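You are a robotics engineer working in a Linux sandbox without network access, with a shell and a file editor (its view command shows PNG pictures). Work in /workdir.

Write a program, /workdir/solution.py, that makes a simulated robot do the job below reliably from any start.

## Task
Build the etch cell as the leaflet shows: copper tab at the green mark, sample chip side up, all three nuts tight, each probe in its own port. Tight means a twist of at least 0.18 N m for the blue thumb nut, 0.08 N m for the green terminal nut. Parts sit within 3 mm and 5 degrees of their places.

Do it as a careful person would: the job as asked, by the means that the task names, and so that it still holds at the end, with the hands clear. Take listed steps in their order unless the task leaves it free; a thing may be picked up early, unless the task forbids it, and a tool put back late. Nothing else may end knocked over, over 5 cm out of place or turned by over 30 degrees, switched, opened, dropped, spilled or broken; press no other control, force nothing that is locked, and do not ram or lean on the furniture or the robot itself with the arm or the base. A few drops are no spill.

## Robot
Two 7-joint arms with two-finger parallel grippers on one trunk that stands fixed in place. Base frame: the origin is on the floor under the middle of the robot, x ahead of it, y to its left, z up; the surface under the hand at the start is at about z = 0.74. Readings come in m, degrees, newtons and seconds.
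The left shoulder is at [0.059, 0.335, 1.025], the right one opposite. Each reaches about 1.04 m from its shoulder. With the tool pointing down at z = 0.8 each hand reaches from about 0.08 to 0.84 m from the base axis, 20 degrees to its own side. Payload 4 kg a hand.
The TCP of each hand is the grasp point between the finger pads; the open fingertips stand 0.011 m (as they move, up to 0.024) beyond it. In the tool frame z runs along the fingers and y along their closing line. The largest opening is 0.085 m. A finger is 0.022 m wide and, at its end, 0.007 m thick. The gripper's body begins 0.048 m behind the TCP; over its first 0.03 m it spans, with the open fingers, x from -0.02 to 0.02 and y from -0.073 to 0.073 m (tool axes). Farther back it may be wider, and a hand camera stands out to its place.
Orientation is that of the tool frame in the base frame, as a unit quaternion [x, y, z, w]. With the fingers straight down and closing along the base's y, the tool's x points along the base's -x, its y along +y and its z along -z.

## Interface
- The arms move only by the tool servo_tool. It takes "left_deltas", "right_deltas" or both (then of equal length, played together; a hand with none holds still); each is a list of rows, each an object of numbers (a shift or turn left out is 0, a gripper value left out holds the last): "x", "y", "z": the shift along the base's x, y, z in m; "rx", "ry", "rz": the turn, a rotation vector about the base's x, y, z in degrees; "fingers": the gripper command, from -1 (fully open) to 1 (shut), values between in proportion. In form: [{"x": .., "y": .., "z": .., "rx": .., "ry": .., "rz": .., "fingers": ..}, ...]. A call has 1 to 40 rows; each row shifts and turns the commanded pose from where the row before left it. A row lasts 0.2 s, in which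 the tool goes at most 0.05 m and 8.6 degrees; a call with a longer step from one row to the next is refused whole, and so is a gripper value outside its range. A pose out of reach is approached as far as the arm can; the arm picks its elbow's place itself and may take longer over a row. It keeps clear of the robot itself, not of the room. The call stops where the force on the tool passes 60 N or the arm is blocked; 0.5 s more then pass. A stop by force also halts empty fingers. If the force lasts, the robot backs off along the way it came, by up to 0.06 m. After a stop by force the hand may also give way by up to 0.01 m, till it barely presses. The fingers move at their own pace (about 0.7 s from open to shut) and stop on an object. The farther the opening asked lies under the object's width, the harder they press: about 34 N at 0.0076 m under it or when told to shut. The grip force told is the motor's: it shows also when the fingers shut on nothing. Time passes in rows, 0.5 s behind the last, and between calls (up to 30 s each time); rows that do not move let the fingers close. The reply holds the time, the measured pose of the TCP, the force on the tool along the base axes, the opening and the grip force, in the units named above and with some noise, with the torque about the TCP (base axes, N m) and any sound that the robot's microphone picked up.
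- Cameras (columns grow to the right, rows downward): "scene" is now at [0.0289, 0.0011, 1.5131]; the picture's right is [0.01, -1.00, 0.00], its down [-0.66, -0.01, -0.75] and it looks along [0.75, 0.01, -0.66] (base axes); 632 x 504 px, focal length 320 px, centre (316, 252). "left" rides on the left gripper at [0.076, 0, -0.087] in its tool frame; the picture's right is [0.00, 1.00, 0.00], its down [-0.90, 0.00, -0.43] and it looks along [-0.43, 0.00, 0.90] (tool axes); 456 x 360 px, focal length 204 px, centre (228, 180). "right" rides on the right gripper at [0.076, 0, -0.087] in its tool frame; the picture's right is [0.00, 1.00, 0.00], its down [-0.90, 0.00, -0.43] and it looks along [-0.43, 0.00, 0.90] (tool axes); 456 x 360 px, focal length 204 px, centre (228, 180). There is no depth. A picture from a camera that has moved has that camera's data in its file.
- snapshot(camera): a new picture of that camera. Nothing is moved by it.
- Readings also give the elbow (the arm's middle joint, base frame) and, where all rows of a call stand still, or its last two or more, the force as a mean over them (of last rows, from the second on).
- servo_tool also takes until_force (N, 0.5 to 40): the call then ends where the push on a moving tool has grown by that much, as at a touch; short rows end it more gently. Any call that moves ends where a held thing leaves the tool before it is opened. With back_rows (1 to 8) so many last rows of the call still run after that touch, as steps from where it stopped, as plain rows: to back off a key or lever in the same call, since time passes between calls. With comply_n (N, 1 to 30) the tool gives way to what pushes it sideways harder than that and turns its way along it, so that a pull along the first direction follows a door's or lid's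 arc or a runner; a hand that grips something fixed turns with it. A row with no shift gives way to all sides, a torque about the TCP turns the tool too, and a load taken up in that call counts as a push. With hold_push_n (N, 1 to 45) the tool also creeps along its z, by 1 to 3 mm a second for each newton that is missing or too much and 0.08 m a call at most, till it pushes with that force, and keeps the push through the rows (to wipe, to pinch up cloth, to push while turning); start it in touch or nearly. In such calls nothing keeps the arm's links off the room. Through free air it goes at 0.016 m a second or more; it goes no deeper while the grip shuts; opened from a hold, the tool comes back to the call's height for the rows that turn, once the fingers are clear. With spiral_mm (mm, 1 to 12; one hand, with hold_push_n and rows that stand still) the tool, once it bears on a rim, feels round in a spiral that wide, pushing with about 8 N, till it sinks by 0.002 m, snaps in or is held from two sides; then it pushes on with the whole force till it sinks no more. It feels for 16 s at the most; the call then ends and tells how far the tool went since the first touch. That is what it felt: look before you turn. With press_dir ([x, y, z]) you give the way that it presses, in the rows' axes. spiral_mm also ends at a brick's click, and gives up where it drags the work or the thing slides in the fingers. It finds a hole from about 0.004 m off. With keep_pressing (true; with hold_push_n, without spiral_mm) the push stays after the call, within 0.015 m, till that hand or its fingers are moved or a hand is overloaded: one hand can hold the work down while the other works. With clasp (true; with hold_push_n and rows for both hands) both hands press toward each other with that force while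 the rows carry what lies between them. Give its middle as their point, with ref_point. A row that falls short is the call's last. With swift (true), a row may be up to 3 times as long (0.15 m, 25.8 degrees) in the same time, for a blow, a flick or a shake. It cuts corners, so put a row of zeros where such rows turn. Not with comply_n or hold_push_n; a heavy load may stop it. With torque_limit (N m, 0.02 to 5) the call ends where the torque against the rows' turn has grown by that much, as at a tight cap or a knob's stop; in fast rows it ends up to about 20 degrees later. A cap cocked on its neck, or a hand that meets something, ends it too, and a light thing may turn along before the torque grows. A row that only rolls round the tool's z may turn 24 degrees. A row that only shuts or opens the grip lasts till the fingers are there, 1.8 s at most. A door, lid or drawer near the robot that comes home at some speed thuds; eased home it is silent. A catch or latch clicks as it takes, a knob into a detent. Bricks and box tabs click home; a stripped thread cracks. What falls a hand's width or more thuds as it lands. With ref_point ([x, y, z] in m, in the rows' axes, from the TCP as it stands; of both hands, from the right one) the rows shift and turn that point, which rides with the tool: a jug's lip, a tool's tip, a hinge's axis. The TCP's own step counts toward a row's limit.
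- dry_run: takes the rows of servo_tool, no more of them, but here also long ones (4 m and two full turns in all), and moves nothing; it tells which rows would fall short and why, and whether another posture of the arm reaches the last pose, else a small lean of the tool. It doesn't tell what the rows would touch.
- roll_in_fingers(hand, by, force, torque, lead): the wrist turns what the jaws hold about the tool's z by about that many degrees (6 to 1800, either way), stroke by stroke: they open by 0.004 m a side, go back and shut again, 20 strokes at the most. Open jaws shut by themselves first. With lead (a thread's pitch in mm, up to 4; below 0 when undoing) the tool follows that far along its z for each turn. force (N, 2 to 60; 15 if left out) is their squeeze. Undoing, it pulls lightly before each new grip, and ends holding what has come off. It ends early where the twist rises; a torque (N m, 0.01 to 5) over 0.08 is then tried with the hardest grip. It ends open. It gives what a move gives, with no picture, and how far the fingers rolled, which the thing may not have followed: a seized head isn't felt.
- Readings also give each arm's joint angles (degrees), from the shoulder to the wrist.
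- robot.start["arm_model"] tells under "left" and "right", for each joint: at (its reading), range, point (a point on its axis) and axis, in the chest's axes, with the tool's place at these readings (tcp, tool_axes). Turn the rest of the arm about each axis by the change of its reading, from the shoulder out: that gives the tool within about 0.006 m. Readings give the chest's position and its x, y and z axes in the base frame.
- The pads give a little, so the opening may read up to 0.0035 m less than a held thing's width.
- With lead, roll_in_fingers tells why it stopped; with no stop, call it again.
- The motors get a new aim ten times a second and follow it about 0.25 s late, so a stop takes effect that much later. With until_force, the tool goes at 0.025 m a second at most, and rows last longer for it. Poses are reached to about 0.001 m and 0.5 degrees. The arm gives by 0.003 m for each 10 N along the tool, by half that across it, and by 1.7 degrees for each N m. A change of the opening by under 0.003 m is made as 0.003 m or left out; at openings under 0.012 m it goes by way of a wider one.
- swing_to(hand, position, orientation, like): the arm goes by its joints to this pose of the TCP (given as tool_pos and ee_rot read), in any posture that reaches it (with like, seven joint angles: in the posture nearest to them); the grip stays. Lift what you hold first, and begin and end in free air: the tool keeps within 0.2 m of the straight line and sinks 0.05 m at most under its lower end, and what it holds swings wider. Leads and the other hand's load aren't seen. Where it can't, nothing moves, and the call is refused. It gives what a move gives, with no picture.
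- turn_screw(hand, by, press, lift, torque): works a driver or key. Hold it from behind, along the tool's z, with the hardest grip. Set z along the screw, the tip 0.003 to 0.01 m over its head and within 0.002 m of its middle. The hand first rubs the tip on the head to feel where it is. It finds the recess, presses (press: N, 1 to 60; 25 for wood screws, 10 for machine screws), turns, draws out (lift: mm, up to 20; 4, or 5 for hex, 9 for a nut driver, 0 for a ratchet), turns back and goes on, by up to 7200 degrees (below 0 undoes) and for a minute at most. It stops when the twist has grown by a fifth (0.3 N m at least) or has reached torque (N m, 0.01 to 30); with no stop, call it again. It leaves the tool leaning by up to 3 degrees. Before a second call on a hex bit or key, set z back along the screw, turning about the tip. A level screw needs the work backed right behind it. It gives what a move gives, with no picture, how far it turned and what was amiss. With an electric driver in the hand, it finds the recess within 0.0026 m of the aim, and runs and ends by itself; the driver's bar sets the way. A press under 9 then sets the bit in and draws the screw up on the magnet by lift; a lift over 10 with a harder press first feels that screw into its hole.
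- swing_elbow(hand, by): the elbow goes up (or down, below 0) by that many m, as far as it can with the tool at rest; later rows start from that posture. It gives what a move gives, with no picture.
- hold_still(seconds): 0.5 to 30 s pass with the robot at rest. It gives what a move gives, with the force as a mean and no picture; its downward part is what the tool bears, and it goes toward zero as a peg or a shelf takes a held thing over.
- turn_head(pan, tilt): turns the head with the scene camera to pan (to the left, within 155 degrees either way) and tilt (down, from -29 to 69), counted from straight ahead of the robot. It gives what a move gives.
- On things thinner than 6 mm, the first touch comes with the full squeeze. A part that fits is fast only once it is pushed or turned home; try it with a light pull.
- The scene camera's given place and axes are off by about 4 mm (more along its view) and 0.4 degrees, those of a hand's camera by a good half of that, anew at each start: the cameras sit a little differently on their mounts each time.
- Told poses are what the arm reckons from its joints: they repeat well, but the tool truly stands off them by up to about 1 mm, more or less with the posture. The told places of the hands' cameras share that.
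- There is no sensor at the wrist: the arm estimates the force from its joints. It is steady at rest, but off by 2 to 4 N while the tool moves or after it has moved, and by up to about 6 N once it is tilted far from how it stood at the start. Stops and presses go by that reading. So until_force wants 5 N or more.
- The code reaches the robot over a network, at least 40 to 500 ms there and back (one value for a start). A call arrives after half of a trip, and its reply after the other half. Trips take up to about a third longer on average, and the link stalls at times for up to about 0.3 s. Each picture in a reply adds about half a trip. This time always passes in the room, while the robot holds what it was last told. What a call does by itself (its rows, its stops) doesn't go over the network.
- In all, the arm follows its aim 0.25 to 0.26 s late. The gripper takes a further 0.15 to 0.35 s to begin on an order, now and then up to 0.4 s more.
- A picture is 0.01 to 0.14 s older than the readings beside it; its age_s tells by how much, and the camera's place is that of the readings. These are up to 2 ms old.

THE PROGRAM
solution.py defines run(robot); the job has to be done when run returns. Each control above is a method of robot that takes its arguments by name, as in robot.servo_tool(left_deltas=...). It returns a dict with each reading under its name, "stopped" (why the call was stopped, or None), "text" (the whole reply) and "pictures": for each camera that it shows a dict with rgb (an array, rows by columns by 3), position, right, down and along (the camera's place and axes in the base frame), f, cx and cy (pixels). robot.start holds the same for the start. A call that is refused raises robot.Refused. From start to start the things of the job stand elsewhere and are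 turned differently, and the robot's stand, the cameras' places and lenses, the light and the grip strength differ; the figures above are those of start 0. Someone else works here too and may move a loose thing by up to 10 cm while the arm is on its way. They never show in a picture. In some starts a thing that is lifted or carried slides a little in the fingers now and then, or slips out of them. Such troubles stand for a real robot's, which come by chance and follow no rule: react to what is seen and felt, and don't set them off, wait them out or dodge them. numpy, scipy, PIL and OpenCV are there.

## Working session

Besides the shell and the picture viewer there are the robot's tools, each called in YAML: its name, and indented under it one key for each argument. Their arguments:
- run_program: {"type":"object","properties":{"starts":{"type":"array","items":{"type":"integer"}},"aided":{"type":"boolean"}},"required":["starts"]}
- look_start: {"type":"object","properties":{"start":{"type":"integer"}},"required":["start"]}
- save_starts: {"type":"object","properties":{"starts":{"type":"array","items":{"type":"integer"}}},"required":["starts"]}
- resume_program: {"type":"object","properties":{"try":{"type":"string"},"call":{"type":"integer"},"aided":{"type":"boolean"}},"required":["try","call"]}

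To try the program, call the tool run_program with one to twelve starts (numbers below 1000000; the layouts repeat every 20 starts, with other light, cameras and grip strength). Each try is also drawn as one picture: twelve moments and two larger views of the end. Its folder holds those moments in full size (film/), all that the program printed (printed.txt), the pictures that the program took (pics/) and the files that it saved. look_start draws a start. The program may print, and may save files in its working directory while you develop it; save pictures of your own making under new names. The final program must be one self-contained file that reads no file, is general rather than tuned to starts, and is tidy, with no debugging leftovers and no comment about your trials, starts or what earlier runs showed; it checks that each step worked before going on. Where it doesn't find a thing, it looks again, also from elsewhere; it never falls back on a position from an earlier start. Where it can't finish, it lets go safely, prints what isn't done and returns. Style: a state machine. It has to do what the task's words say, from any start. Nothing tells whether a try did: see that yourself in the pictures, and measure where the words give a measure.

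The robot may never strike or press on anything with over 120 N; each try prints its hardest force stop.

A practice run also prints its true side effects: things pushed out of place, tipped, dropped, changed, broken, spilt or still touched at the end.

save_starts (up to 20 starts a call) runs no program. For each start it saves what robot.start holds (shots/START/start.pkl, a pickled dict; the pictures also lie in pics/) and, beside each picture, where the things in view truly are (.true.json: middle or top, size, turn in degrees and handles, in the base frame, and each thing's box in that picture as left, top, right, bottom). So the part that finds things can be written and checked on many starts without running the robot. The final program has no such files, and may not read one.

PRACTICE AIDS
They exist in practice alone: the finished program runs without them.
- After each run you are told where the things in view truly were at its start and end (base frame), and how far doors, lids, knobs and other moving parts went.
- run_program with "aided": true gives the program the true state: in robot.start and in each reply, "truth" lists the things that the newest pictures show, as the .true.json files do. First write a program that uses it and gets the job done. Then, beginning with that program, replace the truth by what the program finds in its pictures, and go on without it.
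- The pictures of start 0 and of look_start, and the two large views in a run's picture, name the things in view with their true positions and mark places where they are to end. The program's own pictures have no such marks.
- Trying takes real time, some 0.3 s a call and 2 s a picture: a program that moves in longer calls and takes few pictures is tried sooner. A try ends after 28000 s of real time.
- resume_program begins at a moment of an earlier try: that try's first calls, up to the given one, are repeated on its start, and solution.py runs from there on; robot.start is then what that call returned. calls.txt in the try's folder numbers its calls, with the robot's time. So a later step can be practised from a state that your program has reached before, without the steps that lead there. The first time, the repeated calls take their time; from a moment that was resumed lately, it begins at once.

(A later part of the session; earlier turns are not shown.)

View /workdir/pics/end054.png

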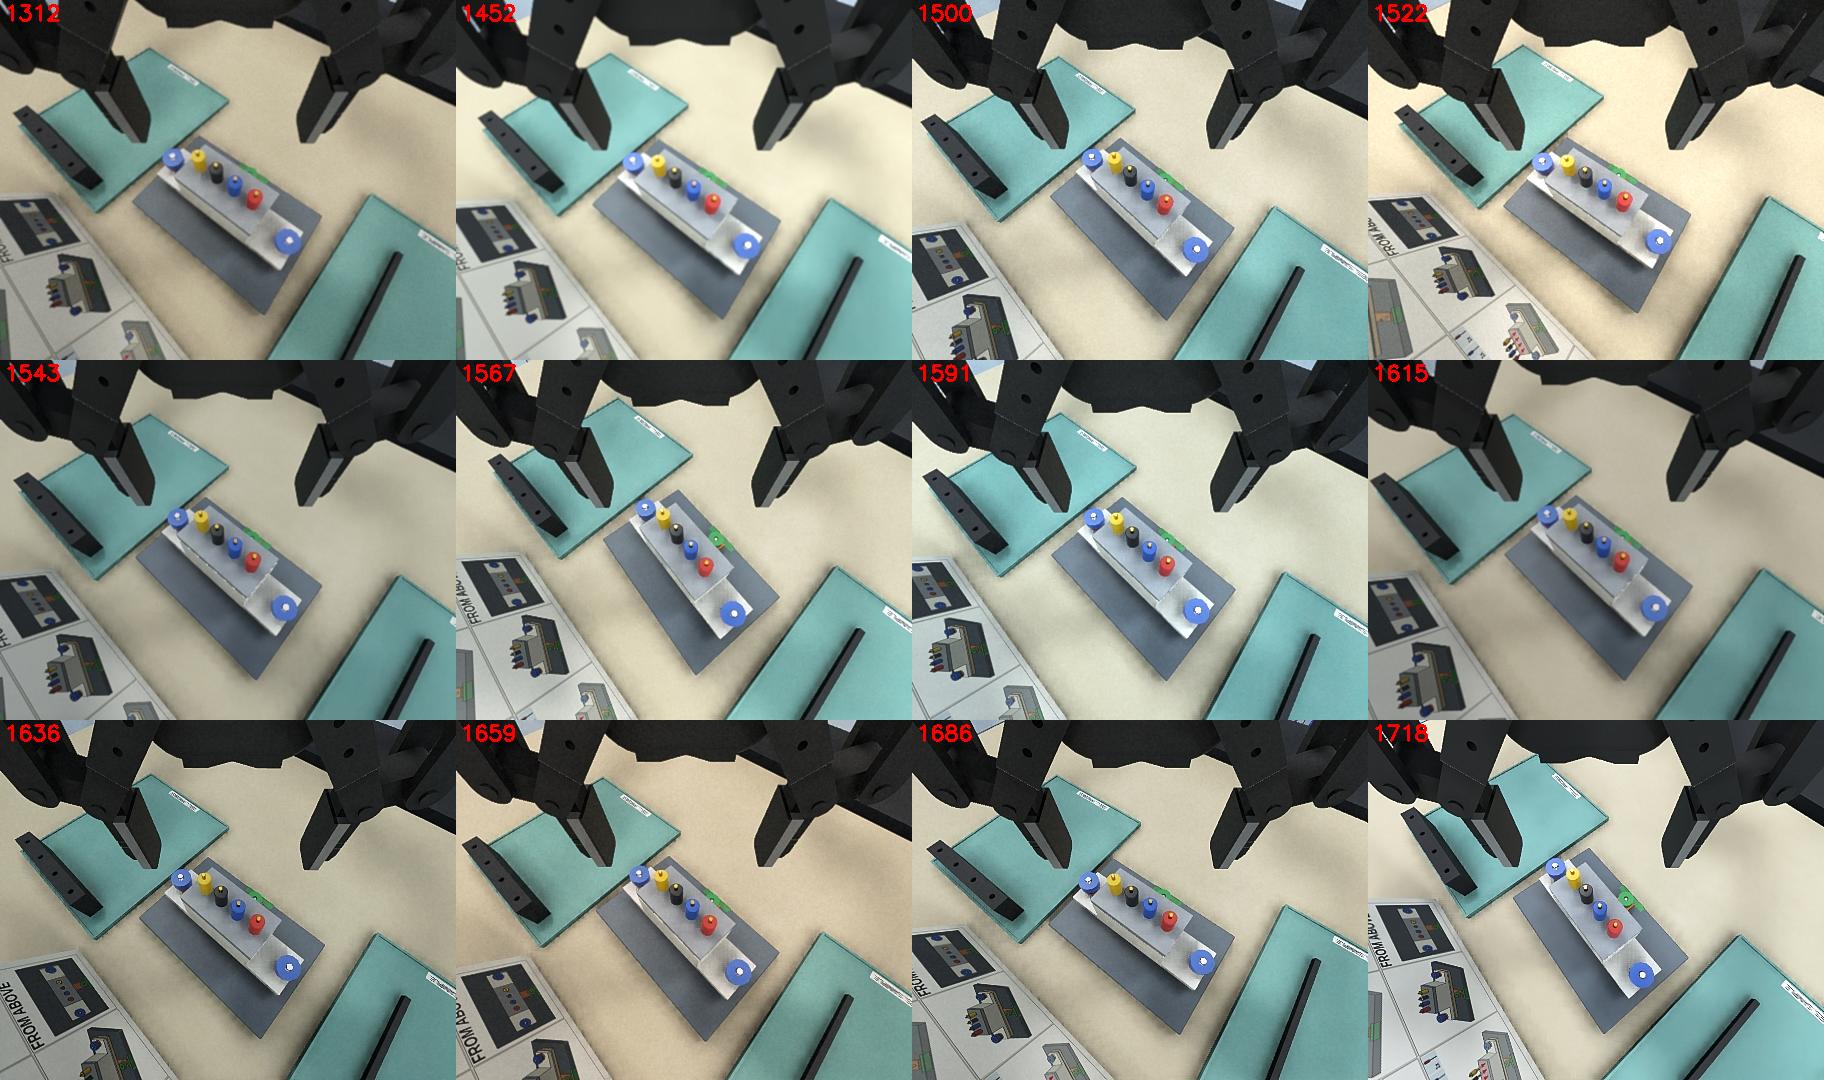

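View /workdir/runs/054_start1591/film.png

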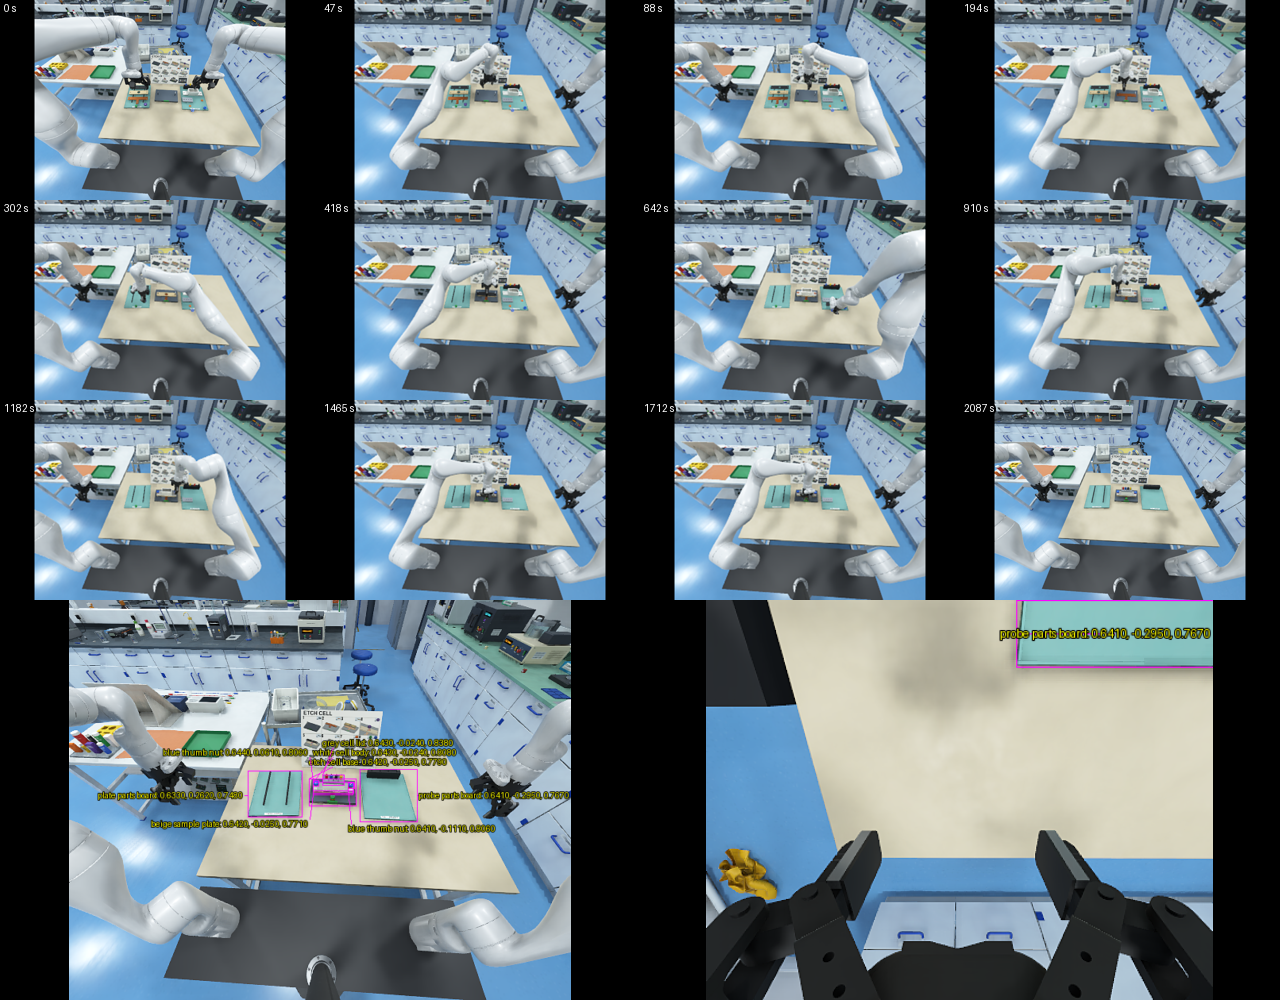

